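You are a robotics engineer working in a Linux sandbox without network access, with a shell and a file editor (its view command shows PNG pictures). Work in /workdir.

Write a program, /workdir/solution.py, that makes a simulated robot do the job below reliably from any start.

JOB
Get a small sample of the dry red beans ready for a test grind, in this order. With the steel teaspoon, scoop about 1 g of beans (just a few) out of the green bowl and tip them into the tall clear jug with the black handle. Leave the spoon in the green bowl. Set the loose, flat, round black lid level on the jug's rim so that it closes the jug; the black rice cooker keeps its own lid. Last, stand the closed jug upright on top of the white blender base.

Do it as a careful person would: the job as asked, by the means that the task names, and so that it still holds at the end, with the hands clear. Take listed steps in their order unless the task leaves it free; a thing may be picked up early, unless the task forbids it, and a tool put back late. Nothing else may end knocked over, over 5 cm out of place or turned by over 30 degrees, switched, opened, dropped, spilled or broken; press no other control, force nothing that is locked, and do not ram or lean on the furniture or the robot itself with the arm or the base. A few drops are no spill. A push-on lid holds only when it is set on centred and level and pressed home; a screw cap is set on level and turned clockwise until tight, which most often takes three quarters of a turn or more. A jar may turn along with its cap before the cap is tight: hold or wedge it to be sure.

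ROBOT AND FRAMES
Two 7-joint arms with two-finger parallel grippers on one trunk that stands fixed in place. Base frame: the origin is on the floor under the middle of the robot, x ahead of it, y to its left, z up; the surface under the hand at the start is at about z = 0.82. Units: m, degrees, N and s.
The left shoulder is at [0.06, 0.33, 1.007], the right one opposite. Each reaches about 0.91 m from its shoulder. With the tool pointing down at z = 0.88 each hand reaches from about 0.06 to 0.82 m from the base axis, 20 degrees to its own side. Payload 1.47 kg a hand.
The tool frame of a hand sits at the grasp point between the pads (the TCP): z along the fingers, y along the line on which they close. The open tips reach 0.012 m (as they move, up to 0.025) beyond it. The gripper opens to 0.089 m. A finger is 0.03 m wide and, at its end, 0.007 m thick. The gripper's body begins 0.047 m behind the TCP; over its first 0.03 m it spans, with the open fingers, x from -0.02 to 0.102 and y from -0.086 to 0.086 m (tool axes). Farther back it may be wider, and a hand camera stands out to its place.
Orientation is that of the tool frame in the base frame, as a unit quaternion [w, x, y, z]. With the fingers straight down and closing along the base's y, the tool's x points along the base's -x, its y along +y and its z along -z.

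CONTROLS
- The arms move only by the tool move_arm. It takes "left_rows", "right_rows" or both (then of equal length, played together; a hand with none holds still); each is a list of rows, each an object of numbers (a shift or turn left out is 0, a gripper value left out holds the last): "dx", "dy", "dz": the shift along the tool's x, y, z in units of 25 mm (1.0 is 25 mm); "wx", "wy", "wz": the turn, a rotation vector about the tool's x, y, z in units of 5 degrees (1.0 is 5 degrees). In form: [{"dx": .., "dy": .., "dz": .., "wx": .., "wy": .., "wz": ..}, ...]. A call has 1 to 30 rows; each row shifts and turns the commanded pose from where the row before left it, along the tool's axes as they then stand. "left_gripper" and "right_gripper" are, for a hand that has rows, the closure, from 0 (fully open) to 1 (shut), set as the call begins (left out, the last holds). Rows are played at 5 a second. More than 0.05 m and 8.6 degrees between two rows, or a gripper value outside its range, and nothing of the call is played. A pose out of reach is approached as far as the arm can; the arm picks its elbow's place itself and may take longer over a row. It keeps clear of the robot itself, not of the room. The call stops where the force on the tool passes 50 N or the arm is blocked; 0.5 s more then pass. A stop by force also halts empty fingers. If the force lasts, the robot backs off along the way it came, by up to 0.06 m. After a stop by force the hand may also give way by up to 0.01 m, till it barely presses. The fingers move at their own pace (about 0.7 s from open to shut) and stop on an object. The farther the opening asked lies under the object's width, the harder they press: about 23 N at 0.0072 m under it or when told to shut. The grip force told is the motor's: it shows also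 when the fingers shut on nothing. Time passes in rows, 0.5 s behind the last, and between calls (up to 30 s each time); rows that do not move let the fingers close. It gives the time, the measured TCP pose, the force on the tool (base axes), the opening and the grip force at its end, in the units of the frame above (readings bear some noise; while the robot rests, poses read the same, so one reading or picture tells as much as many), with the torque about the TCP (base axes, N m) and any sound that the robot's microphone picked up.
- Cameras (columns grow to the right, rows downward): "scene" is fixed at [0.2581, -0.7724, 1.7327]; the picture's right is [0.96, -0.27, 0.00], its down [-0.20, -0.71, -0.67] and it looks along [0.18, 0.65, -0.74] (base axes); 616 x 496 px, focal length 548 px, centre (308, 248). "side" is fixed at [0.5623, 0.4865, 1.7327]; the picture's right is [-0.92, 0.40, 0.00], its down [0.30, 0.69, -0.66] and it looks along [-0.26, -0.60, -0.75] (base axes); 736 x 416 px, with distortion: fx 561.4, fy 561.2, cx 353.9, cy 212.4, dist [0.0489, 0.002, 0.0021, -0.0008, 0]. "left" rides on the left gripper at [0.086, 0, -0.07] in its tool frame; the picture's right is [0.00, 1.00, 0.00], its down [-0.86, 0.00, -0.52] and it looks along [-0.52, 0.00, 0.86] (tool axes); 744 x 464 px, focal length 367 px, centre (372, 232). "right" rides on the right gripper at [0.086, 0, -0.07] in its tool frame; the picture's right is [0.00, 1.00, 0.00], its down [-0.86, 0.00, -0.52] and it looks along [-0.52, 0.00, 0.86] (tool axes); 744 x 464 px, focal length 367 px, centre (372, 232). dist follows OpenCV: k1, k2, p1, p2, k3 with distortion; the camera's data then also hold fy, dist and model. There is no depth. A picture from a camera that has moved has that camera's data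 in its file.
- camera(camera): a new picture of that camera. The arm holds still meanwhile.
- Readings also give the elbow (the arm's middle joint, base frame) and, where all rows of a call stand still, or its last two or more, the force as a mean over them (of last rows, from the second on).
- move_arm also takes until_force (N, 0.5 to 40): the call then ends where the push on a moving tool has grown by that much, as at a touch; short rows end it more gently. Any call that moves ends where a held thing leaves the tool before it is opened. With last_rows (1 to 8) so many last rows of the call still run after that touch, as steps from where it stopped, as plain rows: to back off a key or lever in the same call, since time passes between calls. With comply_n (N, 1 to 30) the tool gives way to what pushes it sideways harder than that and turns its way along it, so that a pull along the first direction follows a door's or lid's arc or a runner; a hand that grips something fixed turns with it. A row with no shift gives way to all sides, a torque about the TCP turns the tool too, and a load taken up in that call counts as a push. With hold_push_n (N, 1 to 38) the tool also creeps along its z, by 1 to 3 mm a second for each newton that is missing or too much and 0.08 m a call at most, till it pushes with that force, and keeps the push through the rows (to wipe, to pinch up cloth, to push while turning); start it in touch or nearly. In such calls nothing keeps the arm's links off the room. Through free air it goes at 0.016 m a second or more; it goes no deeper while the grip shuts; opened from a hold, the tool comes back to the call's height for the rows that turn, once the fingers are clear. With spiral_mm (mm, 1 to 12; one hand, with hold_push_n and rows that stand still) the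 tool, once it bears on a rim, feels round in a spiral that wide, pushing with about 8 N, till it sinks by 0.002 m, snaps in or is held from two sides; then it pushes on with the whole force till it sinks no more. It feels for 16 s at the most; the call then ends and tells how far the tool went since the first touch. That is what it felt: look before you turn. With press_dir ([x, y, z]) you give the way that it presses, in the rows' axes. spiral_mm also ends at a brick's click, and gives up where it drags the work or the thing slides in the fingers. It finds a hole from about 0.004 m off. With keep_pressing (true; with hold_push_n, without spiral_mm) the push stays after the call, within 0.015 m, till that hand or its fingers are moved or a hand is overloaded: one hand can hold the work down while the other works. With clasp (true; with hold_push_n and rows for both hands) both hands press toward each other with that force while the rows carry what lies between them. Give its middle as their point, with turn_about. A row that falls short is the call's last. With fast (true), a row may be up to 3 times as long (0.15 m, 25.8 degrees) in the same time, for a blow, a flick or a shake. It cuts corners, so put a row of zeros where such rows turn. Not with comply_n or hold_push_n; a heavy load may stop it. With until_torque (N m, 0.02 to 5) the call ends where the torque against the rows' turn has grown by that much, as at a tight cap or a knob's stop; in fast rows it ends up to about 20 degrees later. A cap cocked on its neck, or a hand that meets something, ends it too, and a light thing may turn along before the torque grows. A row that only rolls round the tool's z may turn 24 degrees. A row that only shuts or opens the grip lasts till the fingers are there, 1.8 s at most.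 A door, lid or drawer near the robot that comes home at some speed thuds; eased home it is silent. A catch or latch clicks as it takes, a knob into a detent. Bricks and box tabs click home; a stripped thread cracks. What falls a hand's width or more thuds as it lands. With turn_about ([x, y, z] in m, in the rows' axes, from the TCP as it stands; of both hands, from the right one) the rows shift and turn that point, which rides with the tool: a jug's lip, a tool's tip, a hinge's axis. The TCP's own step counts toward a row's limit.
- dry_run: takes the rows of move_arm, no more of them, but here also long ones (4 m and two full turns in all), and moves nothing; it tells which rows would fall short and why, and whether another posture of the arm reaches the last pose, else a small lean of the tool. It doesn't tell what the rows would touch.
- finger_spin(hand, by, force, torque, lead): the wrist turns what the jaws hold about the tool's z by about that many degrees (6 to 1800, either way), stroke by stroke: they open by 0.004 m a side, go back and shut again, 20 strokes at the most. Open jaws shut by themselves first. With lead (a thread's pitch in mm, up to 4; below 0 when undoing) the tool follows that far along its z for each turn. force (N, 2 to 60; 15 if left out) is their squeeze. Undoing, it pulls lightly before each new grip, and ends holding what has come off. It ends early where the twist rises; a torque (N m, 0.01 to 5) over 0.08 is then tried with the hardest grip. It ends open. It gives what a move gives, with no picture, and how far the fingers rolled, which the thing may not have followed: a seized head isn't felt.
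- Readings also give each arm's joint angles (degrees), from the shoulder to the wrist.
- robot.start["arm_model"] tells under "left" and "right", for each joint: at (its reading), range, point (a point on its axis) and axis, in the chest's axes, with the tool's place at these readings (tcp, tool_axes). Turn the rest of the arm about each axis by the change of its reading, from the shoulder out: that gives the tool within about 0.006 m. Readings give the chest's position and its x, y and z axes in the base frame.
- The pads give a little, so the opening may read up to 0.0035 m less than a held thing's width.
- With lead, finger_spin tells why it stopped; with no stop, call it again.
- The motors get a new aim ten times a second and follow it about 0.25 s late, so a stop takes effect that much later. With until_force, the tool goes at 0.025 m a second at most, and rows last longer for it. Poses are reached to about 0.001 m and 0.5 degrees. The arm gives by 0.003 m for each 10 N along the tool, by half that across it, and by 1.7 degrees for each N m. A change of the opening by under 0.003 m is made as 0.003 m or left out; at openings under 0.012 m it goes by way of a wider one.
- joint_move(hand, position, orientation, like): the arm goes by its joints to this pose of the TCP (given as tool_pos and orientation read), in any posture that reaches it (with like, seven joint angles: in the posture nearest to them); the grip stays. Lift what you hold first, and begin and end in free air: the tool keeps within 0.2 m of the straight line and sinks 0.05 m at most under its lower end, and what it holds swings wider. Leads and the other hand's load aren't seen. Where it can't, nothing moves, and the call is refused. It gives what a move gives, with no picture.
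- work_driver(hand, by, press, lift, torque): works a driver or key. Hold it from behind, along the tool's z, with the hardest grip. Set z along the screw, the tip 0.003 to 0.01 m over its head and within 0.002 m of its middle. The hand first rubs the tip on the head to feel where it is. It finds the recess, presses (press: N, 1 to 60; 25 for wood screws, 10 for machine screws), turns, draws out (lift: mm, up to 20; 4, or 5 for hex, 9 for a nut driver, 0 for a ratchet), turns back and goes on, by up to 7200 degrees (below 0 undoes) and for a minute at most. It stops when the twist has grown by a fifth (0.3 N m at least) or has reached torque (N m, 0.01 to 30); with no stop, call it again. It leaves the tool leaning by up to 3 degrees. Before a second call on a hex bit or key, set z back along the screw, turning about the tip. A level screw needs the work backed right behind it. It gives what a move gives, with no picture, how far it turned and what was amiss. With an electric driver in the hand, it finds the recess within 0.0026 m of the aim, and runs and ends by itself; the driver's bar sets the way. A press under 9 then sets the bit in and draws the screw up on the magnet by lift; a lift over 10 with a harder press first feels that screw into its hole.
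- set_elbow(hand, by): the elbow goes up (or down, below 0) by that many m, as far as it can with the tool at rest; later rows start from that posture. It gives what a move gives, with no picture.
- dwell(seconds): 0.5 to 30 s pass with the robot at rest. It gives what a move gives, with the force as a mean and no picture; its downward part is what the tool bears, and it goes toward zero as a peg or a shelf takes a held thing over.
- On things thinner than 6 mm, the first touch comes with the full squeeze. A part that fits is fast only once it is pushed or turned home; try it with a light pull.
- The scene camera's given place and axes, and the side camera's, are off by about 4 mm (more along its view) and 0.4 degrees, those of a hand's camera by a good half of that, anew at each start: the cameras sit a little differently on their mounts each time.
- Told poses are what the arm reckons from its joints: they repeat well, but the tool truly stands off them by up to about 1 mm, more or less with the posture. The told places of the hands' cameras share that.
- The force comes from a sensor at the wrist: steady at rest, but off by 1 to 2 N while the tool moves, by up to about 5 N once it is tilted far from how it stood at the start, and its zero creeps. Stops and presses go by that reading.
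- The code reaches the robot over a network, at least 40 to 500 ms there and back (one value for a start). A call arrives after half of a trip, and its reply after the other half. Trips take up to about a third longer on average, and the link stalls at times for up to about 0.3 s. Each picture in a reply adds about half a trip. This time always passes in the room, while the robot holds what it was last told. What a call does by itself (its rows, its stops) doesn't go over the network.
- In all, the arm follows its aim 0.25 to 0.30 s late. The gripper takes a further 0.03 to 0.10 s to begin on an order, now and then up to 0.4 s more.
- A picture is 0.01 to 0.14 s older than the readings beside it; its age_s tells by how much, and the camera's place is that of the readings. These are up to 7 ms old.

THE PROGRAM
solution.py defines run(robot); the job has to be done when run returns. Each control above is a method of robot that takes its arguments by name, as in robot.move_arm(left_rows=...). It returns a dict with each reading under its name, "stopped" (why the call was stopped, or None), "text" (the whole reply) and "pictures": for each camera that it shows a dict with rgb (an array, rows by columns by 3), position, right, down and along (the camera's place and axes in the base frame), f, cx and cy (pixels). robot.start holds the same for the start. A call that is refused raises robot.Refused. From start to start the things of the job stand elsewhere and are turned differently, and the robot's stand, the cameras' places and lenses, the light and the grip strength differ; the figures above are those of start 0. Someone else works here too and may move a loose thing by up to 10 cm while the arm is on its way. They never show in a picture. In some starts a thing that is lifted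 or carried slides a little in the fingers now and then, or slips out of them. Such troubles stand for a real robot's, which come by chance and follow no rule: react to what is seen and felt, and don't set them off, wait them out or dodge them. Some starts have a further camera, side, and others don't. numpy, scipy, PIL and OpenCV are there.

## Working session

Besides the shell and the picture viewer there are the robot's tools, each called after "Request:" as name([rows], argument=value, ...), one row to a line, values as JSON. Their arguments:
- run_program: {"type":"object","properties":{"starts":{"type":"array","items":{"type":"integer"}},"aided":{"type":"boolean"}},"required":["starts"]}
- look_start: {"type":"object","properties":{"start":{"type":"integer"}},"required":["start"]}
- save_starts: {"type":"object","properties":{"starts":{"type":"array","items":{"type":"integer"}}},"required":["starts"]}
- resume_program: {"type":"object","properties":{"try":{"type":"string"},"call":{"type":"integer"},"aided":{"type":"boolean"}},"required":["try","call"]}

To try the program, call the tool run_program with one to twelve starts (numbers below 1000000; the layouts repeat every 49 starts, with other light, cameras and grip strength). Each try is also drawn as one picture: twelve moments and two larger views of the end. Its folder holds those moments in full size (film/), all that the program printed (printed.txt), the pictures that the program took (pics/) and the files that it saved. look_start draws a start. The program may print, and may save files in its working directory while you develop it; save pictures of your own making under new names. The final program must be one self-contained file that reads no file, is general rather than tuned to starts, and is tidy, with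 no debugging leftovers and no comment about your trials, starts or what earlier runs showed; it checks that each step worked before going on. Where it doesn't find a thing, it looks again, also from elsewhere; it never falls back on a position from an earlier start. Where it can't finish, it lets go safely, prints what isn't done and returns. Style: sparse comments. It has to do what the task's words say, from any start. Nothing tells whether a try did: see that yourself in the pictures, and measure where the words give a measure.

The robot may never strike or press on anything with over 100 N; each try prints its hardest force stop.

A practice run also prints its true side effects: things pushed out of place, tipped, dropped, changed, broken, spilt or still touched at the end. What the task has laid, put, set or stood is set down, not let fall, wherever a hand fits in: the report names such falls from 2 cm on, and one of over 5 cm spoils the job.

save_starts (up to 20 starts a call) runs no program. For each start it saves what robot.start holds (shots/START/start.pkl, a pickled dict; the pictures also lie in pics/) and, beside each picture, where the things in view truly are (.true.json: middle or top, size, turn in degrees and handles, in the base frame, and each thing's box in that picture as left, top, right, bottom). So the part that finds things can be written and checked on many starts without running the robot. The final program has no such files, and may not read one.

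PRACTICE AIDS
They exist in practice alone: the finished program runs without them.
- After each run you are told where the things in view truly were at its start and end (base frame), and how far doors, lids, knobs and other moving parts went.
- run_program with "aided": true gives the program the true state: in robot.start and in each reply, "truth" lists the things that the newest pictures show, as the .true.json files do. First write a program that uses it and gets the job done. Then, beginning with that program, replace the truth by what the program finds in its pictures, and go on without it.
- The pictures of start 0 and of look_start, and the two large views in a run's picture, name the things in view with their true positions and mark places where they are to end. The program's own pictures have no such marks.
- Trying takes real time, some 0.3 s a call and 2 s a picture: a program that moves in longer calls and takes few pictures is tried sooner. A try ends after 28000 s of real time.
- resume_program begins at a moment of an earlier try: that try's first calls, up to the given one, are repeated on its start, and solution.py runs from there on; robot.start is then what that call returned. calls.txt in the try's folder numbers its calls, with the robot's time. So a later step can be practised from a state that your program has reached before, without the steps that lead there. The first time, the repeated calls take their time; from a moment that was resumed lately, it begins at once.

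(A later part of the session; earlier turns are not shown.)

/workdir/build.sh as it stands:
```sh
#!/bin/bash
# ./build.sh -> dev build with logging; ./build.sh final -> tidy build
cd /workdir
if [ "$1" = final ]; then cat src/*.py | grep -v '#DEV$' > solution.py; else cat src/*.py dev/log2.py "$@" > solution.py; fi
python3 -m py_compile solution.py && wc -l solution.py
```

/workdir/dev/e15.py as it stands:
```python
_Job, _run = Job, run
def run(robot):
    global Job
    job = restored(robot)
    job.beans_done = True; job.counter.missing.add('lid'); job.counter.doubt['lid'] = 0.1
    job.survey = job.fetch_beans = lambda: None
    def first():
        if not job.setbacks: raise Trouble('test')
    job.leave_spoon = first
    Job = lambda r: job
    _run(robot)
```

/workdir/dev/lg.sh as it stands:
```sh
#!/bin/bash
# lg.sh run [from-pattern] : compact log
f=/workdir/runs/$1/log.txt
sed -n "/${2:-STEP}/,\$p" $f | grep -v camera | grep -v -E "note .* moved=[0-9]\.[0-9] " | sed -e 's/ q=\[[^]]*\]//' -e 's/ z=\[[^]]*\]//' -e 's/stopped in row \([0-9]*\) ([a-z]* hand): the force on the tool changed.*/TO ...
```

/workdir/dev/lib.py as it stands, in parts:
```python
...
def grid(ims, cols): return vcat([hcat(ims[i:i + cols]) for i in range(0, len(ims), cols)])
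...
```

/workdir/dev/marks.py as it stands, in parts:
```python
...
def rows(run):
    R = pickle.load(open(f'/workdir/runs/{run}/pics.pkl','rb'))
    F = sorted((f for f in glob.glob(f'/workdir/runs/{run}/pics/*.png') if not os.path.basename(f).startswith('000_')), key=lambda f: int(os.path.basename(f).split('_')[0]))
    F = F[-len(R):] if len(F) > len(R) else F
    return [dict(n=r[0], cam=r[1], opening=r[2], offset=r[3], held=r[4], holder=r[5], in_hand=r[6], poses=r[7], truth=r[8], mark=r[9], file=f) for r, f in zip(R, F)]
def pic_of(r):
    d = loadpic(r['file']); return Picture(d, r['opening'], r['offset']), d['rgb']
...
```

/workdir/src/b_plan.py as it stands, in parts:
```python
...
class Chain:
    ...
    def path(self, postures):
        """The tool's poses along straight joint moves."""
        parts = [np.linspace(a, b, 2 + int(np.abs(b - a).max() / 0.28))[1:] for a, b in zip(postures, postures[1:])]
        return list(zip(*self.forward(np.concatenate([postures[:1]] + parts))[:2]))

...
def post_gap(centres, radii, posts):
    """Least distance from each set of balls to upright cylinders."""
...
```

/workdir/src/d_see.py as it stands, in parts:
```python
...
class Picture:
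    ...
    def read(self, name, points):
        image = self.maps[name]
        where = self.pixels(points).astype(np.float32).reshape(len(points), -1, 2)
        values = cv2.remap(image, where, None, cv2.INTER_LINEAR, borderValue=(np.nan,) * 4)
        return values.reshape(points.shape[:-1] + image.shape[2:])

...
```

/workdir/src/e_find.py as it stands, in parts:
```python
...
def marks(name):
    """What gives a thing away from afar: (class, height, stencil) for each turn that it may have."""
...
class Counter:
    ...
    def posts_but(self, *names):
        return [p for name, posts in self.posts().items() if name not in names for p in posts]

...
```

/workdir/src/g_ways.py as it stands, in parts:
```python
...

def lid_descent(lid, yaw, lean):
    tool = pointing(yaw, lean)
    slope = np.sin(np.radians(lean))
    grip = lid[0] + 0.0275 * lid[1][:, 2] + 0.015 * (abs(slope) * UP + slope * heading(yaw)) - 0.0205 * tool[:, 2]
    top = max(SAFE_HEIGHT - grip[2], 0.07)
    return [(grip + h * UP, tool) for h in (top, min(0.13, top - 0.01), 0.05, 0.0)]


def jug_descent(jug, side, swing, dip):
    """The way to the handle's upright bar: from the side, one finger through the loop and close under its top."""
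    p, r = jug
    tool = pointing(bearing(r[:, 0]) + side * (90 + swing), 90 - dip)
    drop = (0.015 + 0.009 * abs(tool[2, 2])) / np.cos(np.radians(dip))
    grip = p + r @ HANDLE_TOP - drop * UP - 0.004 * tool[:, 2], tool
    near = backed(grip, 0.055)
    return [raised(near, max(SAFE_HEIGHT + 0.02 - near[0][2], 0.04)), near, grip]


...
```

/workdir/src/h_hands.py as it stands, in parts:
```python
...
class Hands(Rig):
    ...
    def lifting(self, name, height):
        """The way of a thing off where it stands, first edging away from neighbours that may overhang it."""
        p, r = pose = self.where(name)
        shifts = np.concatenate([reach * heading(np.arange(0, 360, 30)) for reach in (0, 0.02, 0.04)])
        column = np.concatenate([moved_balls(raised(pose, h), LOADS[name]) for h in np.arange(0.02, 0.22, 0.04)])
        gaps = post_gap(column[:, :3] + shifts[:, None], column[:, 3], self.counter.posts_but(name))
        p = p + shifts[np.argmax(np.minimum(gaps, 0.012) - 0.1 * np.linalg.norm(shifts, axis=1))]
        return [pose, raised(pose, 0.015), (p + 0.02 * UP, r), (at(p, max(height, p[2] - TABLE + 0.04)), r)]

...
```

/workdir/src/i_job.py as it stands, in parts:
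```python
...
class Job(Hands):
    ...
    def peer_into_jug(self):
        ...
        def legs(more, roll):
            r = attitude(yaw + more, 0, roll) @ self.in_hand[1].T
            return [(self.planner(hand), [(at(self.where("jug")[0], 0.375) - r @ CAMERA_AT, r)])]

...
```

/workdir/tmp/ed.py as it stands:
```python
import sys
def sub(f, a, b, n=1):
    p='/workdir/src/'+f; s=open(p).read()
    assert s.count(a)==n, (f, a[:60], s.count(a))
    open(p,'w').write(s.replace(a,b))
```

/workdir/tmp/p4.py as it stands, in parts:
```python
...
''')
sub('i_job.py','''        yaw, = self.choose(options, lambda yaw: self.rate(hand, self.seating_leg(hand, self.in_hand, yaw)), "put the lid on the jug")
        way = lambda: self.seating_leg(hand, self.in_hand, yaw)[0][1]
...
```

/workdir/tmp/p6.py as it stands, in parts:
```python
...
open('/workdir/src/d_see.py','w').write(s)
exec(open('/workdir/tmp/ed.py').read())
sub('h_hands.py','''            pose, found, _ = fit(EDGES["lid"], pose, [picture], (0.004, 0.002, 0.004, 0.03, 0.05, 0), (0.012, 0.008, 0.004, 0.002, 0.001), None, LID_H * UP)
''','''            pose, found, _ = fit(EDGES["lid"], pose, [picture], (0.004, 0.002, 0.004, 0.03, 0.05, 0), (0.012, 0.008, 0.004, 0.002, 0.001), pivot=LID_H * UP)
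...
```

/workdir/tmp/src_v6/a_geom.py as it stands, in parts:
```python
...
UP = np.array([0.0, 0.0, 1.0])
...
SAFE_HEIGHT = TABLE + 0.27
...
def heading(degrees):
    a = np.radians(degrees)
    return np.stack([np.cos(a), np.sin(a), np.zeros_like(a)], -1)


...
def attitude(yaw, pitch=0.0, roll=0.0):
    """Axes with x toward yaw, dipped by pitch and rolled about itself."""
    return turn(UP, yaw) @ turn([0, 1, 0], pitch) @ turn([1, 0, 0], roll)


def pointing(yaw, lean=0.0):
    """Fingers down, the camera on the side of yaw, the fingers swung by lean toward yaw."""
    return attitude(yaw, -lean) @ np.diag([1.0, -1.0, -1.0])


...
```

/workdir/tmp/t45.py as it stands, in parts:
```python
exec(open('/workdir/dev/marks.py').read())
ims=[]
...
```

View /workdir/tmp/m.png

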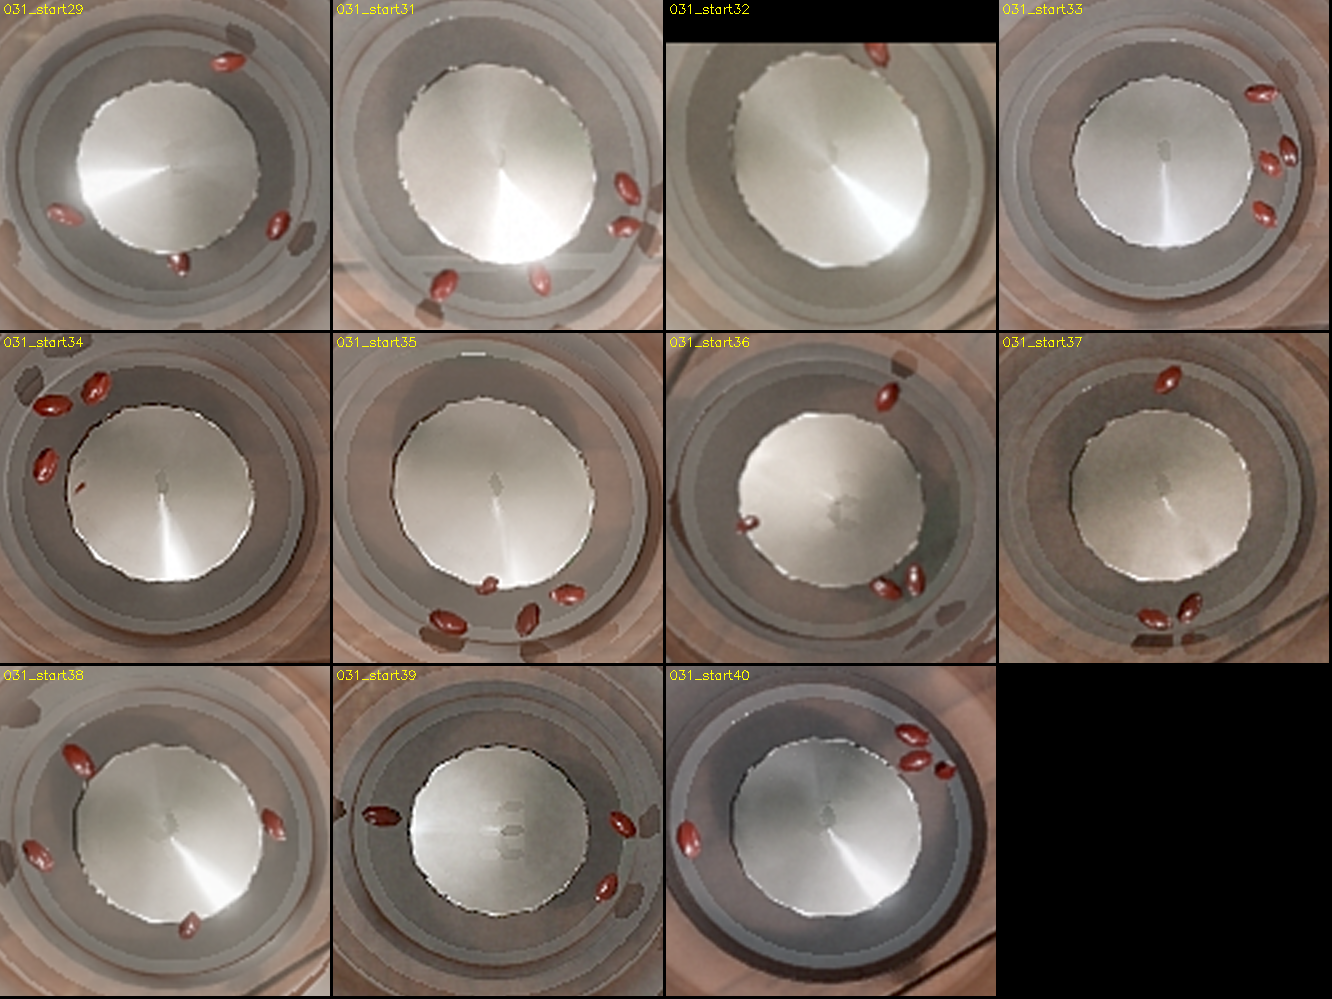

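```bash
cd /workdir; python3 - <<'E'
exec(open('/workdir/tmp/ed.py').read())
sub('i_job.py','''            r = attitude(yaw + more, 0, roll) @ self.in_hand[1].T
''','''            r = attitude(yaw + more, 0, roll) @ pointing(0, 25)
''')
E
cat > tmp/t46.py <<'E'
exec(open('/workdir/dev/marks.py').read())
ims=[]
for d in sorted(sum([glob.glob('runs/'+a) for a in sys.argv[1:]],[])):
    run=os.path.basename(d); R=rows(run); k=[i for i,r in enumerate(R) if r['mark']=='laid']
    if not k: continue
    r=R[k[0]]; pic,rgb=pic_of(r); im=(255*(rgb[:,:,::-1]/255.)**0.7).astype(np.uint8); im=cv2.resize(im,None,fx=0.66,fy=0.66,interpolation=cv2.INTER_AREA); cv2.putText(im,run,(3,14),0,0.5,(0,255,255),1); ims.append(im)
cv2.imwrite('tmp/m.png',grid(ims,4))
E
python3 tmp/t46.py '031_*'
```

```text
(no output)
```

View /workdir/tmp/m.png

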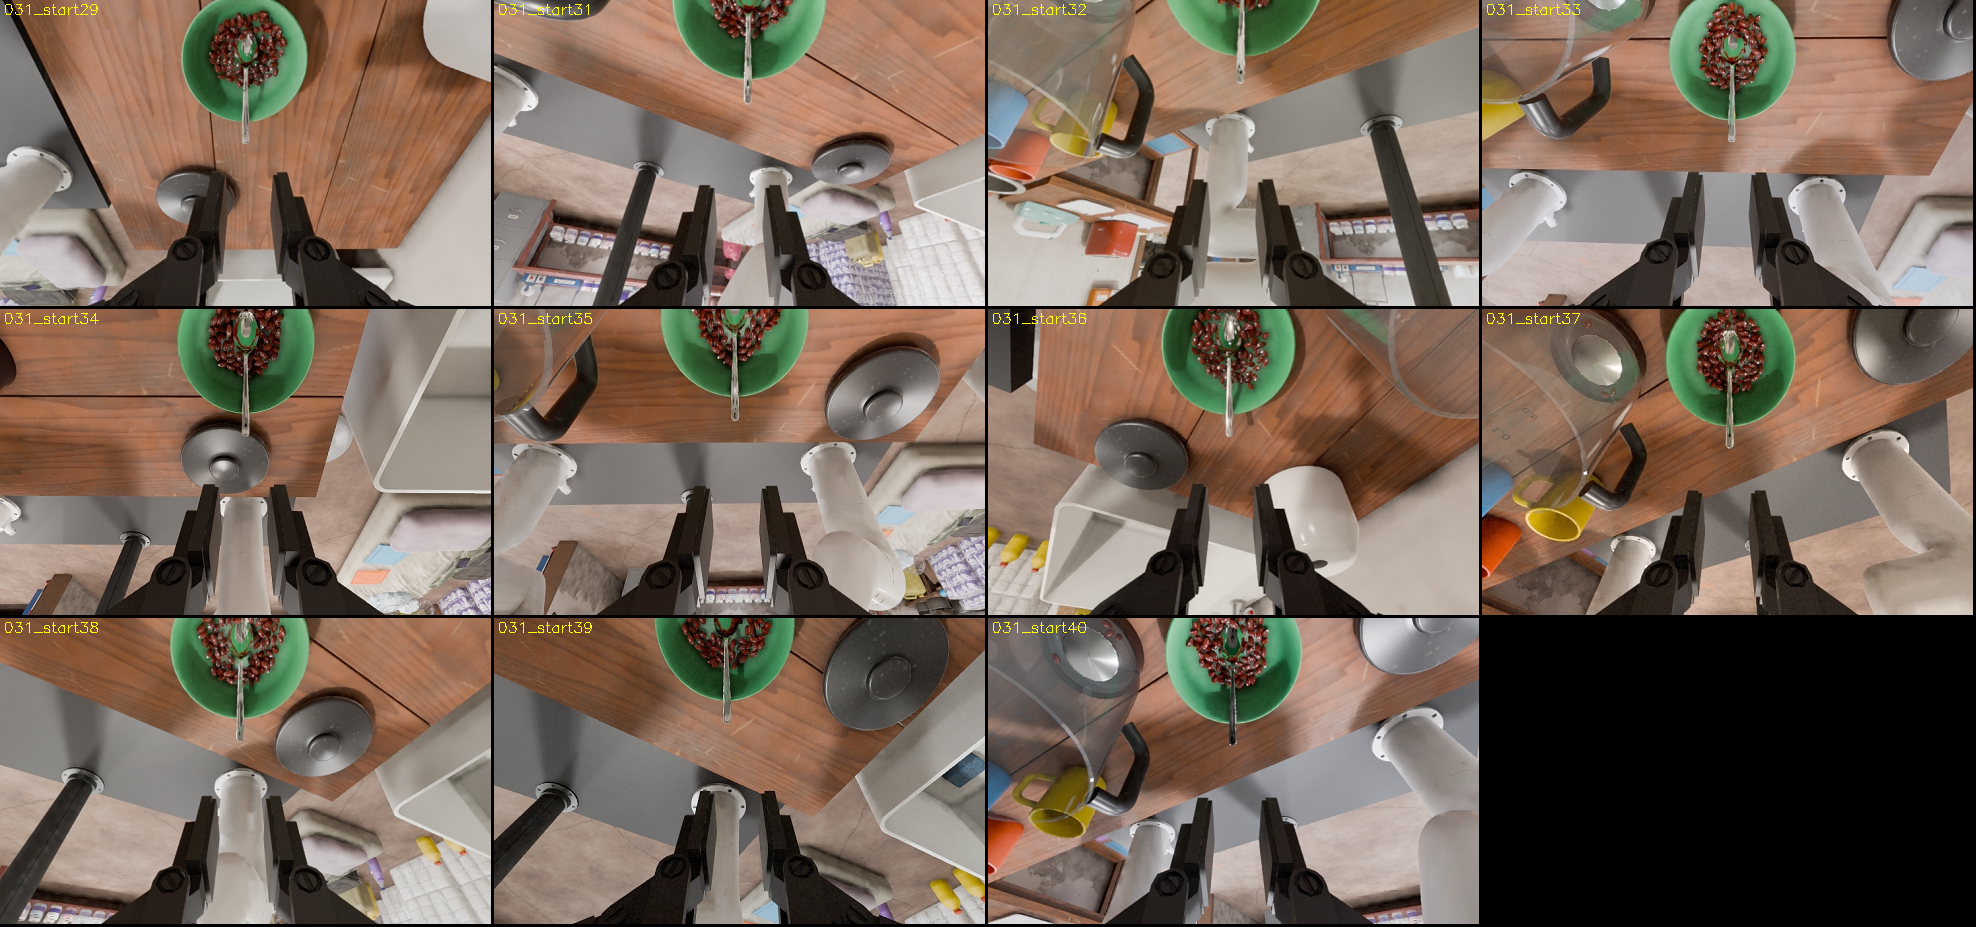

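```bash
cd /workdir; python3 - <<'E'
s=open('/workdir/src/g_ways.py').read()
a=s.index('def lid_descent'); b=s.index('def jug_descent')
s=s[:a]+'''def lid_descent(lid, yaw, lean):
    """The way down to the grip on the knob, in line with the lid if that lies askew."""
    askew = Rotation.from_rotvec(np.cross(UP, lid[1][:, 2])).as_matrix()
    tool, slope = askew @ pointing(yaw, lean), np.sin(np.radians(lean))
    grip = lid[0] + askew @ ((0.0275 + 0.015 * abs(slope)) * UP + 0.015 * slope * heading(yaw)) - 0.0205 * tool[:, 2]
    top = max(SAFE_HEIGHT - grip[2], 0.07)
    return [(grip + h * askew[:, 2], tool) for h in (top, min(0.13, top - 0.01), 0.05, 0.0)]


'''+s[b:]
open('/workdir/src/g_ways.py','w').write(s)
exec(open('/workdir/tmp/ed.py').read())
sub('h_hands.py','''        gaps = post_gap(column[:, :3] + shifts[:, None], column[:, 3], self.counter.posts_but(name))
''','''        taller = [post for post in self.counter.posts_but(name) if post[4] > p[2] + 0.03]
        gaps = post_gap(column[:, :3] + shifts[:, None], column[:, 3], taller)
''')
E
./build.sh tmp/state.py dev/e15.py
```

```text
2035 solution.py
```

Request:
resume_program(try="028_start26", call=147, aided=true)

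```text
start 26: the program ran to its end; ended at 358 s after 94 calls; force stops 0; side effects: none; picture: runs/032_start26/film.png
truly, at the start (base frame, m): teaspoon middle [0.406, 0.145, 0.827], turned 2.0 degrees; plastic bowl middle [0.452, -0.156, 0.85], turned 163.0 degrees; blender jug middle [0.445, 0.029, 0.923], turned 180.0 degrees; blender lid middle [0.5, -0.397, 0.839], turned 45.0 degrees; blender middle [0.666, -0.149, 0.895], turned 18.0 degrees; plastic mug middle [0.348, 0.245, 0.868], turned 20.0 degrees; rice cooker lid middle [0.663, 0.249, 1.035], turned -90.0 degrees; rice cooker heat dial middle [0.533, 0.249, 0.872], turned to 210.0 degrees (shut 210.0, open 0.0); blender drive middle [0.666, -0.149, 0.966], turned to -0.0 degrees (shut 0.0, open 180.0); rice cooker middle [0.663, 0.249, 0.915], turned -90.0 degrees; plastic mug middle [0.448, 0.375, 0.868], turned 20.0 degrees
truly, at the end (base frame, m): teaspoon middle [0.438, -0.182, 0.864], turned 60.0 degrees; plastic bowl middle [0.453, -0.156, 0.85], turned 163.0 degrees; blender jug middle [0.641, -0.15, 1.073], turned -176.0 degrees; blender lid middle [0.666, -0.149, 1.182], turned 139.0 degrees; blender middle [0.666, -0.149, 0.895], turned 18.0 degrees; plastic mug middle [0.348, 0.505, 0.868], turned 20.0 degrees; plastic mug middle [0.448, 0.375, 0.868], turned 20.0 degrees; plastic mug middle [0.348, 0.245, 0.868], turned 20.0 degrees
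truly, parts that move: rice cooker heat dial turns from 210 (shut) to 0 (open) degrees: 210 at the start, 210 to 210 on the way, 210 at the end; blender drive turns from 0 (shut) to 180 (open) degrees: -0 at the start, -0 to -0 on the way, -0 at the end; blender speed dial turns from 0 (shut) to 120 (open) degrees: 0 at the start, 0 to 0 on the way, 0 at the end
Done, with 4 beans in the jug.
```

```bash
cd /workdir; dev/lg.sh 032_start26 "STEP closing" 200 | head -24; ./build.sh
```

```text
STEP closing the jug 0
best take the lid ('right',180,-15,0) 0.1
[3] 244.2 r n=1 {'right_gripper': 0.1573033707865168} p=[0.4684,0.0277,1.1232] w=0.0747/0.1 F=[-0.05,0.91,0.1] T=[-0.12,0.02,0.0]  
[4] 247.2 joint r n=0  p=[0.2352,0.2074,1.2856] w=0.0747/0.1 F=[0.1,1.1,0.4] T=[-0.16,0.02,0.03] like_err=1  
[5] 251.3 joint r n=0  p=[0.4734,0.0389,1.1406] w=0.0747/0.0 F=[0.1,0.6,-0.2] T=[-0.08,0.01,-0.02] like_err=3  
[8] 253.1 r n=2 {uf: 4} p=[0.4702,0.0359,1.1311] w=0.0747/0.1 F=[0.2,0.1,-0.2] T=[0.0,0.02,-0.01]  
[11] 254.9 r n=2 {uf: 4} p=[0.4704,0.0339,1.1199] w=0.0747/0.0 F=[-0.2,0.4,-0.2] T=[-0.05,-0.03,-0.02]  
[14] 258.3 r n=5 {uf: 4} p=[0.4645,0.0245,1.0726] w=0.0747/0.1 F=[0.3,0.6,-0.3] T=[-0.08,0.04,-0.03]  
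[15] 260.0 r n=1 {'right_gripper': 1.0} p=[0.4644,0.0245,1.0724] w=0.0507/27.5 F=[0.58,0.74,-0.15] T=[-0.07,0.1,-0.03]  
held lid f=0.76 s=0.00 shift=[0.3,-0.2,0.9] turn=[0.1,-0.1,0.2] at=[0.4596,0.0134,1.0228] ypr=[-0.5,7.3,-12.2] true=[0.462,0.017,1.041] 138.0 tilt=14
[17] 261.9 r n=5  p=[0.4642,0.0247,1.0934] w=0.0507/27.9 F=[0.1,0.3,-1.5] T=[-0.05,0.0,-0.02]  
[18] 262.9 r n=1  p=[0.4646,0.0237,1.1146] w=0.0507/27.5 F=[0.0,0.1,-1.3] T=[-0.01,0.0,-0.02]  
held lid f=0.76 s=0.00 shift=[0.7,-0.1,0.5] turn=[-0.0,-0.2,0.1] at=[0.4609,0.0127,1.0651] ypr=[0.0,6.7,-12.3] true=[0.463,0.017,1.084] 138.0 tilt=14
best put the lid on the jug (180,) 0.69
[21] 264.8 r n=2  p=[0.467,0.0274,1.1167] w=0.0507/27.6 F=[-0.1,1.0,-1.2] T=[-0.13,-0.01,-0.05]  
held lid f=0.66 s=0.00 shift=[0.5,-0.8,0.3] turn=[0.0,-0.1,0.1] at=[0.4689,0.0263,1.0656] ypr=[0.2,0.1,-0.1] true=[0.469,0.027,1.085] 137.0 tilt=1
[24] 267.6 r n=5 {uf: 4} p=[0.4679,0.0288,1.0846] w=0.0503/26.7 F=[0.1,0.3,-1.0] T=[-0.02,0.03,-0.04]  
[25] 268.8 dwell r n=0 {'seconds': 0.6} p=[0.4679,0.0288,1.0848] w=0.0503/27.4 F=[0.04,0.37,-0.96] T=[-0.03,0.01,-0.03]  
[26] 271.3 r n=20 {uf: 2} p=[0.4681,0.029,1.0713] w=0.0503/27.2 F=[-0.5,0.8,0.3] T=[-0.09,-0.08,-0.04]  TOUCH 9
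[27] 272.5 dwell r n=0 {'seconds': 0.6} p=[0.4683,0.0291,1.0713] w=0.0503/26.3 F=[-0.32,0.74,0.15] T=[-0.07,-0.04,-0.04]  
[28] 273.3 r n=1  p=[0.4683,0.0291,1.071] w=0.0503/27.2 F=[-0.1,0.7,1.2] T=[-0.09,-0.11,-0.06]  
[29] 274.5 dwell r n=0 {'seconds': 0.6} p=[0.4683,0.0291,1.071] w=0.0503/26.8 F=[0.02,0.84,1.5] T=[-0.1,-0.18,-0.05]  
[30] 275.4 r n=1  p=[0.4683,0.0291,1.0709] w=0.0503/27.2 F=[-0.2,0.6,2.3] T=[-0.1,-0.18,-0.06]  
[31] 276.6 dwell r n=0 {'seconds': 0.6} p=[0.4683,0.0291,1.0709] w=0.0503/27.4 F=[-0.14,0.73,2.38] T=[-0.1,-0.19,-0.05]  
2012 solution.py
```

Request:
run_program(starts=[1070,1071,1072,1073,1074,1075,1076,1077,1057,1029,1030,1031], aided=true)

```text
start 1070: the program ran to its end; ended at 633 s after 411 calls; force stops 0; side effects: none; picture: runs/033_start1070/film.png
truly, at the start (base frame, m): teaspoon middle [0.432, 0.206, 0.827], turned 179.0 degrees; plastic bowl middle [0.39, -0.057, 0.85], turned 180.0 degrees; blender jug middle [0.445, 0.083, 0.923], turned 180.0 degrees; blender lid middle [0.33, -0.256, 0.839], turned -119.0 degrees; blender middle [0.692, -0.251, 0.895], turned -107.0 degrees; plastic mug middle [0.348, 0.299, 0.868], turned 20.0 degrees; rice cooker lid middle [0.663, 0.303, 1.035], turned -90.0 degrees; rice cooker heat dial middle [0.533, 0.303, 0.872], turned to 210.0 degrees (shut 210.0, open 0.0); blender speed dial middle [0.603, -0.225, 0.905], turned to 0.0 degrees (shut 0.0, open 120.0)
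truly, at the end (base frame, m): teaspoon middle [0.359, -0.057, 0.864], turned -1.0 degrees; plastic bowl middle [0.391, -0.057, 0.85], turned -180.0 degrees; blender jug middle [0.668, -0.25, 1.073], turned 177.0 degrees; blender lid middle [0.695, -0.25, 1.182], turned -122.0 degrees; blender middle [0.692, -0.251, 0.895], turned -107.0 degrees; plastic mug middle [0.348, 0.559, 0.868], turned 20.0 degrees; plastic mug middle [0.448, 0.429, 0.868], turned 20.0 degrees; plastic mug middle [0.348, 0.299, 0.868], turned 20.0 degrees
truly, parts that move: rice cooker heat dial turns from 210 (shut) to 0 (open) degrees: 210 at the start, 210 to 210 on the way, 210 at the end; blender speed dial turns from 0 (shut) to 120 (open) degrees: 0 at the start, 0 to 0 on the way, 0 at the end; blender drive turns from 0 (shut) to 180 (open) degrees: -0 at the start, -0 to -0 on the way, 0 at the end; right food cupboard door turns from 0 (shut) to 108 (open) degrees: 0 at the start, 0 to 0 on the way, 0 at the end; left food cupboard door turns from 0 (shut) to 108 (open) degrees: 0 at the start, 0 to 0 on the way, 0 at the end
Done, with 4 beans in the jug.

start 1071: the program ran to its end; ended at 523 s after 322 calls; force stops 0; side effects: none; picture: runs/033_start1071/film.png
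truly, at the start (base frame, m): teaspoon middle [0.302, 0.073, 0.827], turned -174.0 degrees; plastic bowl middle [0.44, -0.065, 0.85], turned 180.0 degrees; blender jug middle [0.495, 0.075, 0.923], turned 180.0 degrees; blender lid middle [0.467, -0.264, 0.839], turned -58.0 degrees; blender middle [0.774, -0.172, 0.895], turned -106.0 degrees; plastic mug middle [0.398, 0.291, 0.868], turned 20.0 degrees; rice cooker lid middle [0.713, 0.295, 1.035], turned -90.0 degrees
truly, at the end (base frame, m): teaspoon middle [0.41, -0.065, 0.864], turned 0.0 degrees; plastic bowl middle [0.44, -0.065, 0.85], turned -180.0 degrees; blender jug middle [0.756, -0.169, 1.073], turned 180.0 degrees; blender lid middle [0.781, -0.169, 1.182], turned -58.0 degrees; blender middle [0.774, -0.172, 0.895], turned -106.0 degrees; plastic mug middle [0.398, 0.551, 0.868], turned 20.0 degrees; plastic mug middle [0.498, 0.421, 0.868], turned 20.0 degrees; plastic mug middle [0.398, 0.291, 0.868], turned 20.0 degrees
truly, parts that move: rice cooker heat dial turns from 210 (shut) to 0 (open) degrees: 210 at the start, 210 to 210 on the way, 210 at the end; blender speed dial turns from 0 (shut) to 120 (open) degrees: 0 at the start, 0 to 0 on the way, 0 at the end; blender drive turns from 0 (shut) to 180 (open) degrees: -0 at the start, -0 to -0 on the way, 0 at the end; left food cupboard door turns from 0 (shut) to 108 (open) degrees: 0 at the start, 0 to 0 on the way, 0 at the end; right food cupboard door turns from 0 (shut) to 108 (open) degrees: 0 at the start, 0 to 0 on the way, 0 at the end
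Done, with 4 beans in the jug.

start 1072: the program ran to its end; ended at 740 s after 422 calls; force stops 0; side effects: none; picture: runs/033_start1072/film.png
truly, at the start (base frame, m): teaspoon middle [0.304, 0.203, 0.827], turned 22.0 degrees; plastic bowl middle [0.451, -0.01, 0.85], turned 180.0 degrees; blender jug middle [0.506, 0.13, 0.923], turned -180.0 degrees; blender lid middle [0.36, -0.332, 0.839], turned 93.0 degrees; blender middle [0.702, -0.194, 0.895], turned 116.0 degrees
truly, at the end (base frame, m): teaspoon middle [0.423, -0.01, 0.864], turned 0.0 degrees; plastic bowl middle [0.454, -0.009, 0.85], turned 179.0 degrees; blender jug middle [0.68, -0.193, 1.073], turned 175.0 degrees; blender lid middle [0.706, -0.194, 1.182], turned 88.0 degrees; blender middle [0.702, -0.194, 0.895], turned 116.0 degrees; plastic mug middle [0.408, 0.606, 0.868], turned 20.0 degrees; plastic mug middle [0.408, 0.346, 0.868], turned 20.0 degrees; plastic mug middle [0.508, 0.476, 0.868], turned 20.0 degrees
truly, parts that move: blender drive turns from 0 (shut) to 180 (open) degrees: -0 at the start, -0 to -0 on the way, 0 at the end; blender speed dial turns from 0 (shut) to 120 (open) degrees: 0 at the start, 0 to 0 on the way, 0 at the end; rice cooker heat dial turns from 210 (shut) to 0 (open) degrees: 210 at the start, 210 to 210 on the way, 210 at the end; tap spout turns from 0 (shut) to 60 (open) degrees: 0 at the start, 0 to 0 on the way, 0 at the end; right food cupboard door turns from 0 (shut) to 108 (open) degrees: 0 at the start, 0 to 0 on the way, 0 at the end
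Done, with 4 beans in the jug.

start 1073: the program ran to its end; ended at 997 s after 588 calls; force stops 1, the hardest at 50 N; side effects: none; picture: runs/033_start1073/film.png
truly, at the start (base frame, m): teaspoon middle [0.249, 0.132, 0.827], turned 171.0 degrees; plastic bowl middle [0.347, -0.167, 0.85], turned 84.0 degrees; blender jug middle [0.445, 0.058, 0.923], turned 180.0 degrees; blender lid middle [0.413, -0.38, 0.839], turned -71.0 degrees; blender middle [0.741, -0.038, 0.895], turned 2.0 degrees; plastic mug middle [0.348, 0.274, 0.868], turned 20.0 degrees; rice cooker lid middle [0.663, 0.278, 1.035], turned -90.0 degrees; rice cooker heat dial middle [0.533, 0.278, 0.872], turned to 210.0 degrees (shut 210.0, open 0.0)
truly, at the end (base frame, m): teaspoon middle [0.375, -0.152, 0.864], turned -150.0 degrees; plastic bowl middle [0.348, -0.167, 0.85], turned 83.0 degrees; blender jug middle [0.72, -0.038, 1.073], turned -179.0 degrees; blender lid middle [0.746, -0.037, 1.182], turned 18.0 degrees; blender middle [0.741, -0.038, 0.895], turned 2.0 degrees; plastic mug middle [0.348, 0.534, 0.868], turned 20.0 degrees; plastic mug middle [0.448, 0.404, 0.868], turned 20.0 degrees; plastic mug middle [0.348, 0.274, 0.868], turned 20.0 degrees
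truly, parts that move: rice cooker heat dial turns from 210 (shut) to 0 (open) degrees: 210 at the start, 210 to 210 on the way, 210 at the end; blender speed dial turns from 0 (shut) to 120 (open) degrees: 0 at the start, 0 to 0 on the way, 0 at the end; blender drive turns from 0 (shut) to 180 (open) degrees: -0 at the start, -0 to -0 on the way, 0 at the end; kettle switch turns from 0 (shut) to 14 (open) degrees: 0 at the start, 0 to 0 on the way, 0 at the end; kettle lid turns from 0 (shut) to 82 (open) degrees: -0 at the start, -0 to -0 on the way, -0 at the end; tap spout turns from 0 (shut) to 60 (open) degrees: 0 at the start, 0 to 0 on the way, 0 at the end; left food cupboard door turns from 0 (shut) to 108 (open) degrees: 0 at the start, 0 to 0 on the way, 0 at the end
Done, with 3 beans in the jug.

start 1074: the program ran to its end; ended at 523 s after 280 calls; force stops 0; side effects: none; picture: runs/033_start1074/film.png
truly, at the start (base frame, m): teaspoon middle [0.272, 0.084, 0.827], turned 65.0 degrees; plastic bowl middle [0.311, -0.276, 0.85], turned -89.0 degrees; blender jug middle [0.445, 0.062, 0.923], turned 180.0 degrees; blender lid middle [0.484, -0.286, 0.839], turned -6.0 degrees; blender middle [0.695, -0.018, 0.895], turned 35.0 degrees
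truly, at the end (base frame, m): teaspoon middle [0.312, -0.305, 0.864], turned 90.0 degrees; plastic bowl middle [0.311, -0.276, 0.85], turned -89.0 degrees; blender jug middle [0.67, -0.018, 1.073], turned -178.0 degrees; blender lid middle [0.697, -0.015, 1.182], turned 24.0 degrees; blender middle [0.695, -0.018, 0.895], turned 35.0 degrees; plastic mug middle [0.348, 0.538, 0.868], turned 20.0 degrees; plastic mug middle [0.448, 0.408, 0.868], turned 20.0 degrees; plastic mug middle [0.348, 0.278, 0.868], turned 20.0 degrees
truly, parts that move: rice cooker heat dial turns from 210 (shut) to 0 (open) degrees: 210 at the start, 210 to 210 on the way, 210 at the end; blender drive turns from 0 (shut) to 180 (open) degrees: -0 at the start, -0 to -0 on the way, -0 at the end; blender speed dial turns from 0 (shut) to 120 (open) degrees: 0 at the start, 0 to 0 on the way, 0 at the end; left food cupboard door turns from 0 (shut) to 108 (open) degrees: 0 at the start, 0 to 0 on the way, 0 at the end
Done, with 4 beans in the jug.

start 1075: the program ran to its end; ended at 422 s after 240 calls; force stops 0; side effects: none; picture: runs/033_start1075/film.png
truly, at the start (base frame, m): teaspoon middle [0.3, -0.1, 0.827], turned 0.0 degrees; plastic bowl middle [0.39, -0.24, 0.85], turned 180.0 degrees; blender jug middle [0.445, -0.1, 0.923], turned 180.0 degrees; blender lid middle [0.299, -0.446, 0.839], turned 39.0 degrees; blender middle [0.713, -0.169, 0.895], turned -102.0 degrees; rice cooker lid middle [0.663, 0.12, 1.035], turned -90.0 degrees; plastic mug middle [0.348, 0.116, 0.868], turned 20.0 degrees; rice cooker heat dial middle [0.533, 0.12, 0.872], turned to 210.0 degrees (shut 210.0, open 0.0); left food cupboard door middle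 [0.557, -0.051, 1.694], turned to 0.0 degrees (shut 0.0, open 108.0)
truly, at the end (base frame, m): teaspoon middle [0.414, -0.254, 0.864], turned 150.0 degrees; plastic bowl middle [0.388, -0.238, 0.85], turned -179.0 degrees; blender jug middle [0.692, -0.17, 1.073], turned -178.0 degrees; blender lid middle [0.718, -0.168, 1.182], turned 41.0 degrees; blender middle [0.713, -0.169, 0.895], turned -102.0 degrees; plastic mug middle [0.348, 0.376, 0.868], turned 20.0 degrees
truly, parts that move: rice cooker heat dial turns from 210 (shut) to 0 (open) degrees: 210 at the start, 210 to 210 on the way, 210 at the end; left food cupboard door turns from 0 (shut) to 108 (open) degrees: 0 at the start, 0 to 0 on the way, 0 at the end; blender speed dial turns from 0 (shut) to 120 (open) degrees: 0 at the start, 0 to 0 on the way, 0 at the end; blender drive turns from 0 (shut) to 180 (open) degrees: -0 at the start, -0 to -0 on the way, -0 at the end
Done, with 4 beans in the jug.

start 1076: the program ran to its end; ended at 802 s after 440 calls; force stops 0; side effects: none; picture: runs/033_start1076/film.png
truly, at the start (base frame, m): teaspoon middle [0.3, -0.012, 0.827], turned 0.0 degrees; plastic bowl middle [0.39, -0.152, 0.85], turned 180.0 degrees; blender jug middle [0.445, -0.012, 0.923], turned -180.0 degrees; blender lid middle [0.283, -0.411, 0.839], turned 6.0 degrees; blender middle [0.666, -0.367, 0.895], turned -14.0 degrees; rice cooker lid middle [0.663, 0.208, 1.035], turned -90.0 degrees; left food cupboard door middle [0.557, -0.001, 1.694], turned to 0.0 degrees (shut 0.0, open 108.0)
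truly, at the end (base frame, m): teaspoon middle [0.422, -0.158, 0.865], turned 150.0 degrees; plastic bowl middle [0.393, -0.143, 0.85], turned 176.0 degrees; blender jug middle [0.64, -0.365, 1.073], turned -177.0 degrees; blender lid middle [0.665, -0.362, 1.182], turned 17.0 degrees; blender middle [0.666, -0.367, 0.895], turned -14.0 degrees; plastic mug middle [0.347, 0.464, 0.868], turned 20.0 degrees; plastic mug middle [0.447, 0.334, 0.868], turned 20.0 degrees
truly, parts that move: left food cupboard door turns from 0 (shut) to 108 (open) degrees: 0 at the start, 0 to 0 on the way, 0 at the end; rice cooker heat dial turns from 210 (shut) to 0 (open) degrees: 210 at the start, 210 to 210 on the way, 210 at the end; blender drive turns from 0 (shut) to 180 (open) degrees: -0 at the start, -0 to -0 on the way, -0 at the end; blender speed dial turns from 0 (shut) to 120 (open) degrees: 0 at the start, 0 to 0 on the way, 0 at the end; tap spout turns from 0 (shut) to 60 (open) degrees: 0 at the start, 0 to 0 on the way, 0 at the end
Done, with 4 beans in the jug.

start 1077: the program ran to its end; ended at 423 s after 234 calls; force stops 0; side effects: none; picture: runs/033_start1077/film.png
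truly, at the start (base frame, m): teaspoon middle [0.345, 0.119, 0.827], turned 9.0 degrees; plastic bowl middle [0.39, -0.13, 0.85], turned 180.0 degrees; blender jug middle [0.445, 0.01, 0.923], turned 180.0 degrees; blender lid middle [0.265, -0.355, 0.839], turned -136.0 degrees; blender middle [0.633, -0.292, 0.895], turned -71.0 degrees; plastic mug middle [0.348, 0.226, 0.868], turned 20.0 degrees; rice cooker lid middle [0.663, 0.23, 1.035], turned -90.0 degrees; rice cooker heat dial middle [0.533, 0.23, 0.872], turned to 210.0 degrees (shut 210.0, open 0.0); rice cooker middle [0.663, 0.23, 0.915], turned -90.0 degrees; plastic mug middle [0.448, 0.356, 0.868], turned 20.0 degrees
truly, at the end (base frame, m): teaspoon middle [0.36, -0.13, 0.864], turned 0.0 degrees; plastic bowl middle [0.39, -0.13, 0.85], turned 180.0 degrees; blender jug middle [0.617, -0.285, 1.073], turned -176.0 degrees; blender lid middle [0.643, -0.286, 1.182], turned 179.0 degrees; blender middle [0.633, -0.292, 0.895], turned -71.0 degrees; plastic mug middle [0.348, 0.486, 0.868], turned 20.0 degrees; plastic mug middle [0.448, 0.356, 0.868], turned 20.0 degrees; blender speed dial middle [0.545, -0.323, 0.905], turned to 0.0 degrees (shut 0.0, open 120.0); plastic mug middle [0.348, 0.226, 0.868], turned 20.0 degrees
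truly, parts that move: rice cooker heat dial turns from 210 (shut) to 0 (open) degrees: 210 at the start, 210 to 210 on the way, 210 at the end; blender speed dial turns from 0 (shut) to 120 (open) degrees: 0 at the start, 0 to 0 on the way, 0 at the end; blender drive turns from 0 (shut) to 180 (open) degrees: -0 at the start, -0 to -0 on the way, -0 at the end; tap spout turns from 0 (shut) to 60 (open) degrees: 0 at the start, 0 to 0 on the way, 0 at the end
Done, with 4 beans in the jug.

start 1057: the program ran to its end; ended at 386 s after 242 calls; force stops 0; side effects: none; picture: runs/033_start1057/film.png
truly, at the start (base frame, m): teaspoon middle [0.268, 0.08, 0.827], turned 65.0 degrees; plastic bowl middle [0.44, -0.131, 0.85], turned 180.0 degrees; blender jug middle [0.495, 0.009, 0.923], turned 180.0 degrees; blender lid middle [0.5, -0.414, 0.839], turned 91.0 degrees; blender middle [0.741, -0.358, 0.895], turned 158.0 degrees; plastic mug middle [0.398, 0.225, 0.868], turned 20.0 degrees
truly, at the end (base frame, m): teaspoon middle [0.409, -0.132, 0.864], turned 0.0 degrees; plastic bowl middle [0.44, -0.131, 0.85], turned 180.0 degrees; blender jug middle [0.716, -0.359, 1.073], turned 178.0 degrees; blender lid middle [0.74, -0.362, 1.182], turned 134.0 degrees; blender middle [0.741, -0.358, 0.895], turned 158.0 degrees; plastic mug middle [0.398, 0.485, 0.868], turned 20.0 degrees; plastic mug middle [0.498, 0.355, 0.868], turned 20.0 degrees
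truly, parts that move: rice cooker heat dial turns from 210 (shut) to 0 (open) degrees: 210 at the start, 210 to 210 on the way, 210 at the end; blender drive turns from 0 (shut) to 180 (open) degrees: -0 at the start, -0 to -0 on the way, 0 at the end; blender speed dial turns from 0 (shut) to 120 (open) degrees: 0 at the start, 0 to 0 on the way, 0 at the end; left food cupboard door turns from 0 (shut) to 108 (open) degrees: 0 at the start, 0 to 0 on the way, 0 at the end; tap spout turns from 0 (shut) to 60 (open) degrees: 0 at the start, 0 to 0 on the way, 0 at the end
Done, with 4 beans in the jug.

start 1029: the program ran to its end; ended at 373 s after 229 calls; force stops 0; side effects: none; picture: runs/033_start1029/film.png
truly, at the start (base frame, m): teaspoon middle [0.279, 0.057, 0.827], turned 121.0 degrees; plastic bowl middle [0.39, -0.114, 0.85], turned 180.0 degrees; blender jug middle [0.445, 0.026, 0.923], turned 180.0 degrees; blender lid middle [0.416, -0.317, 0.839], turned -121.0 degrees; blender middle [0.685, -0.29, 0.895], turned -23.0 degrees; rice cooker lid middle [0.663, 0.246, 1.035], turned -90.0 degrees; plastic mug middle [0.348, 0.242, 0.868], turned 20.0 degrees; rice cooker heat dial middle [0.533, 0.246, 0.872], turned to 210.0 degrees (shut 210.0, open 0.0)
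truly, at the end (base frame, m): teaspoon middle [0.36, -0.113, 0.864], turned 0.0 degrees; plastic bowl middle [0.39, -0.114, 0.85], turned 180.0 degrees; blender jug middle [0.663, -0.29, 1.073], turned 179.0 degrees; blender lid middle [0.69, -0.29, 1.182], turned -62.0 degrees; blender middle [0.685, -0.29, 0.895], turned -23.0 degrees; plastic mug middle [0.348, 0.502, 0.868], turned 20.0 degrees; plastic mug middle [0.448, 0.372, 0.868], turned 20.0 degrees; plastic mug middle [0.348, 0.242, 0.868], turned 20.0 degrees
truly, parts that move: rice cooker heat dial turns from 210 (shut) to 0 (open) degrees: 210 at the start, 210 to 210 on the way, 210 at the end; blender drive turns from 0 (shut) to 180 (open) degrees: -0 at the start, -0 to -0 on the way, -0 at the end; blender speed dial turns from 0 (shut) to 120 (open) degrees: 0 at the start, 0 to 0 on the way, 0 at the end
Done, with 4 beans in the jug.

start 1030: the program ran to its end; ended at 370 s after 240 calls; force stops 0; side effects: none; picture: runs/033_start1030/film.png
truly, at the start (base frame, m): teaspoon middle [0.411, 0.156, 0.827], turned -88.0 degrees; plastic bowl middle [0.434, -0.029, 0.85], turned 154.0 degrees; blender jug middle [0.561, 0.18, 0.923], turned 180.0 degrees; blender lid middle [0.351, -0.253, 0.839], turned -66.0 degrees; blender middle [0.703, -0.034, 0.895], turned -87.0 degrees
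truly, at the end (base frame, m): teaspoon middle [0.42, -0.055, 0.864], turned 61.0 degrees; plastic bowl middle [0.436, -0.029, 0.85], turned 154.0 degrees; blender jug middle [0.683, -0.032, 1.073], turned -177.0 degrees; blender lid middle [0.708, -0.032, 1.182], turned -54.0 degrees; blender middle [0.703, -0.034, 0.895], turned -87.0 degrees; plastic mug middle [0.464, 0.396, 0.868], turned 20.0 degrees; plastic mug middle [0.464, 0.656, 0.868], turned 20.0 degrees
truly, parts that move: rice cooker heat dial turns from 210 (shut) to 0 (open) degrees: 210 at the start, 210 to 210 on the way, 210 at the end; blender speed dial turns from 0 (shut) to 120 (open) degrees: 0 at the start, 0 to 0 on the way, 0 at the end; blender drive turns from 0 (shut) to 180 (open) degrees: -0 at the start, -0 to -0 on the way, 0 at the end
Done, with 4 beans in the jug.

start 1031: the program ran to its end; ended at 609 s after 387 calls; force stops 0; side effects: none; picture: runs/033_start1031/film.png
truly, at the start (base frame, m): teaspoon middle [0.256, 0.18, 0.827], turned 0.0 degrees; plastic bowl middle [0.346, 0.04, 0.85], turned 180.0 degrees; blender jug middle [0.401, 0.18, 0.923], turned 180.0 degrees; blender lid middle [0.453, -0.143, 0.839], turned -120.0 degrees; blender middle [0.651, 0.116, 0.895], turned 53.0 degrees; rice cooker lid middle [0.619, 0.4, 1.035], turned -90.0 degrees; plastic mug middle [0.304, 0.396, 0.868], turned 20.0 degrees; blender drive middle [0.651, 0.116, 0.966], turned to -0.0 degrees (shut 0.0, open 180.0); rice cooker heat dial middle [0.489, 0.4, 0.872], turned to 210.0 degrees (shut 210.0, open 0.0)
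truly, at the end (base frame, m): teaspoon middle [0.315, 0.041, 0.864], turned 0.0 degrees; plastic bowl middle [0.346, 0.04, 0.85], turned 180.0 degrees; blender jug middle [0.631, 0.132, 1.073], turned 144.0 degrees; blender lid middle [0.649, 0.117, 1.182], turned -155.0 degrees; blender middle [0.651, 0.116, 0.895], turned 53.0 degrees; plastic mug middle [0.304, 0.396, 0.868], turned 20.0 degrees; plastic mug middle [0.404, 0.526, 0.868], turned 20.0 degrees; plastic mug middle [0.304, 0.656, 0.868], turned 20.0 degrees; rice cooker lid middle [0.619, 0.4, 1.035], turned -90.0 degrees; rice cooker heat dial middle [0.489, 0.4, 0.872], turned to 210.0 degrees (shut 210.0, open 0.0); duster middle [0.55, -0.701, 1.459], its own corners [[0.534, -0.578, 1.355], [0.533, -0.812, 1.371], [0.571, -0.815, 1.355], [0.569, -0.583, 1.372]], 13% lying open
truly, parts that move: blender drive turns from 0 (shut) to 180 (open) degrees: -0 at the start, -0 to -0 on the way, 0 at the end; rice cooker heat dial turns from 210 (shut) to 0 (open) degrees: 210 at the start, 210 to 210 on the way, 210 at the end; blender speed dial turns from 0 (shut) to 120 (open) degrees: 0 at the start, 0 to 0 on the way, 0 at the end; tap spout turns from 0 (shut) to 60 (open) degrees: 0 at the start, 0 to 0 on the way, 0 at the end; right food cupboard door turns from 0 (shut) to 108 (open) degrees: 0 at the start, 0 to 0 on the way, 0 at the end; left food cupboard door turns from 0 (shut) to 108 (open) degrees: 0 at the start, 0 to 0 on the way, 0 at the end
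Done, with 4 beans in the jug.
```

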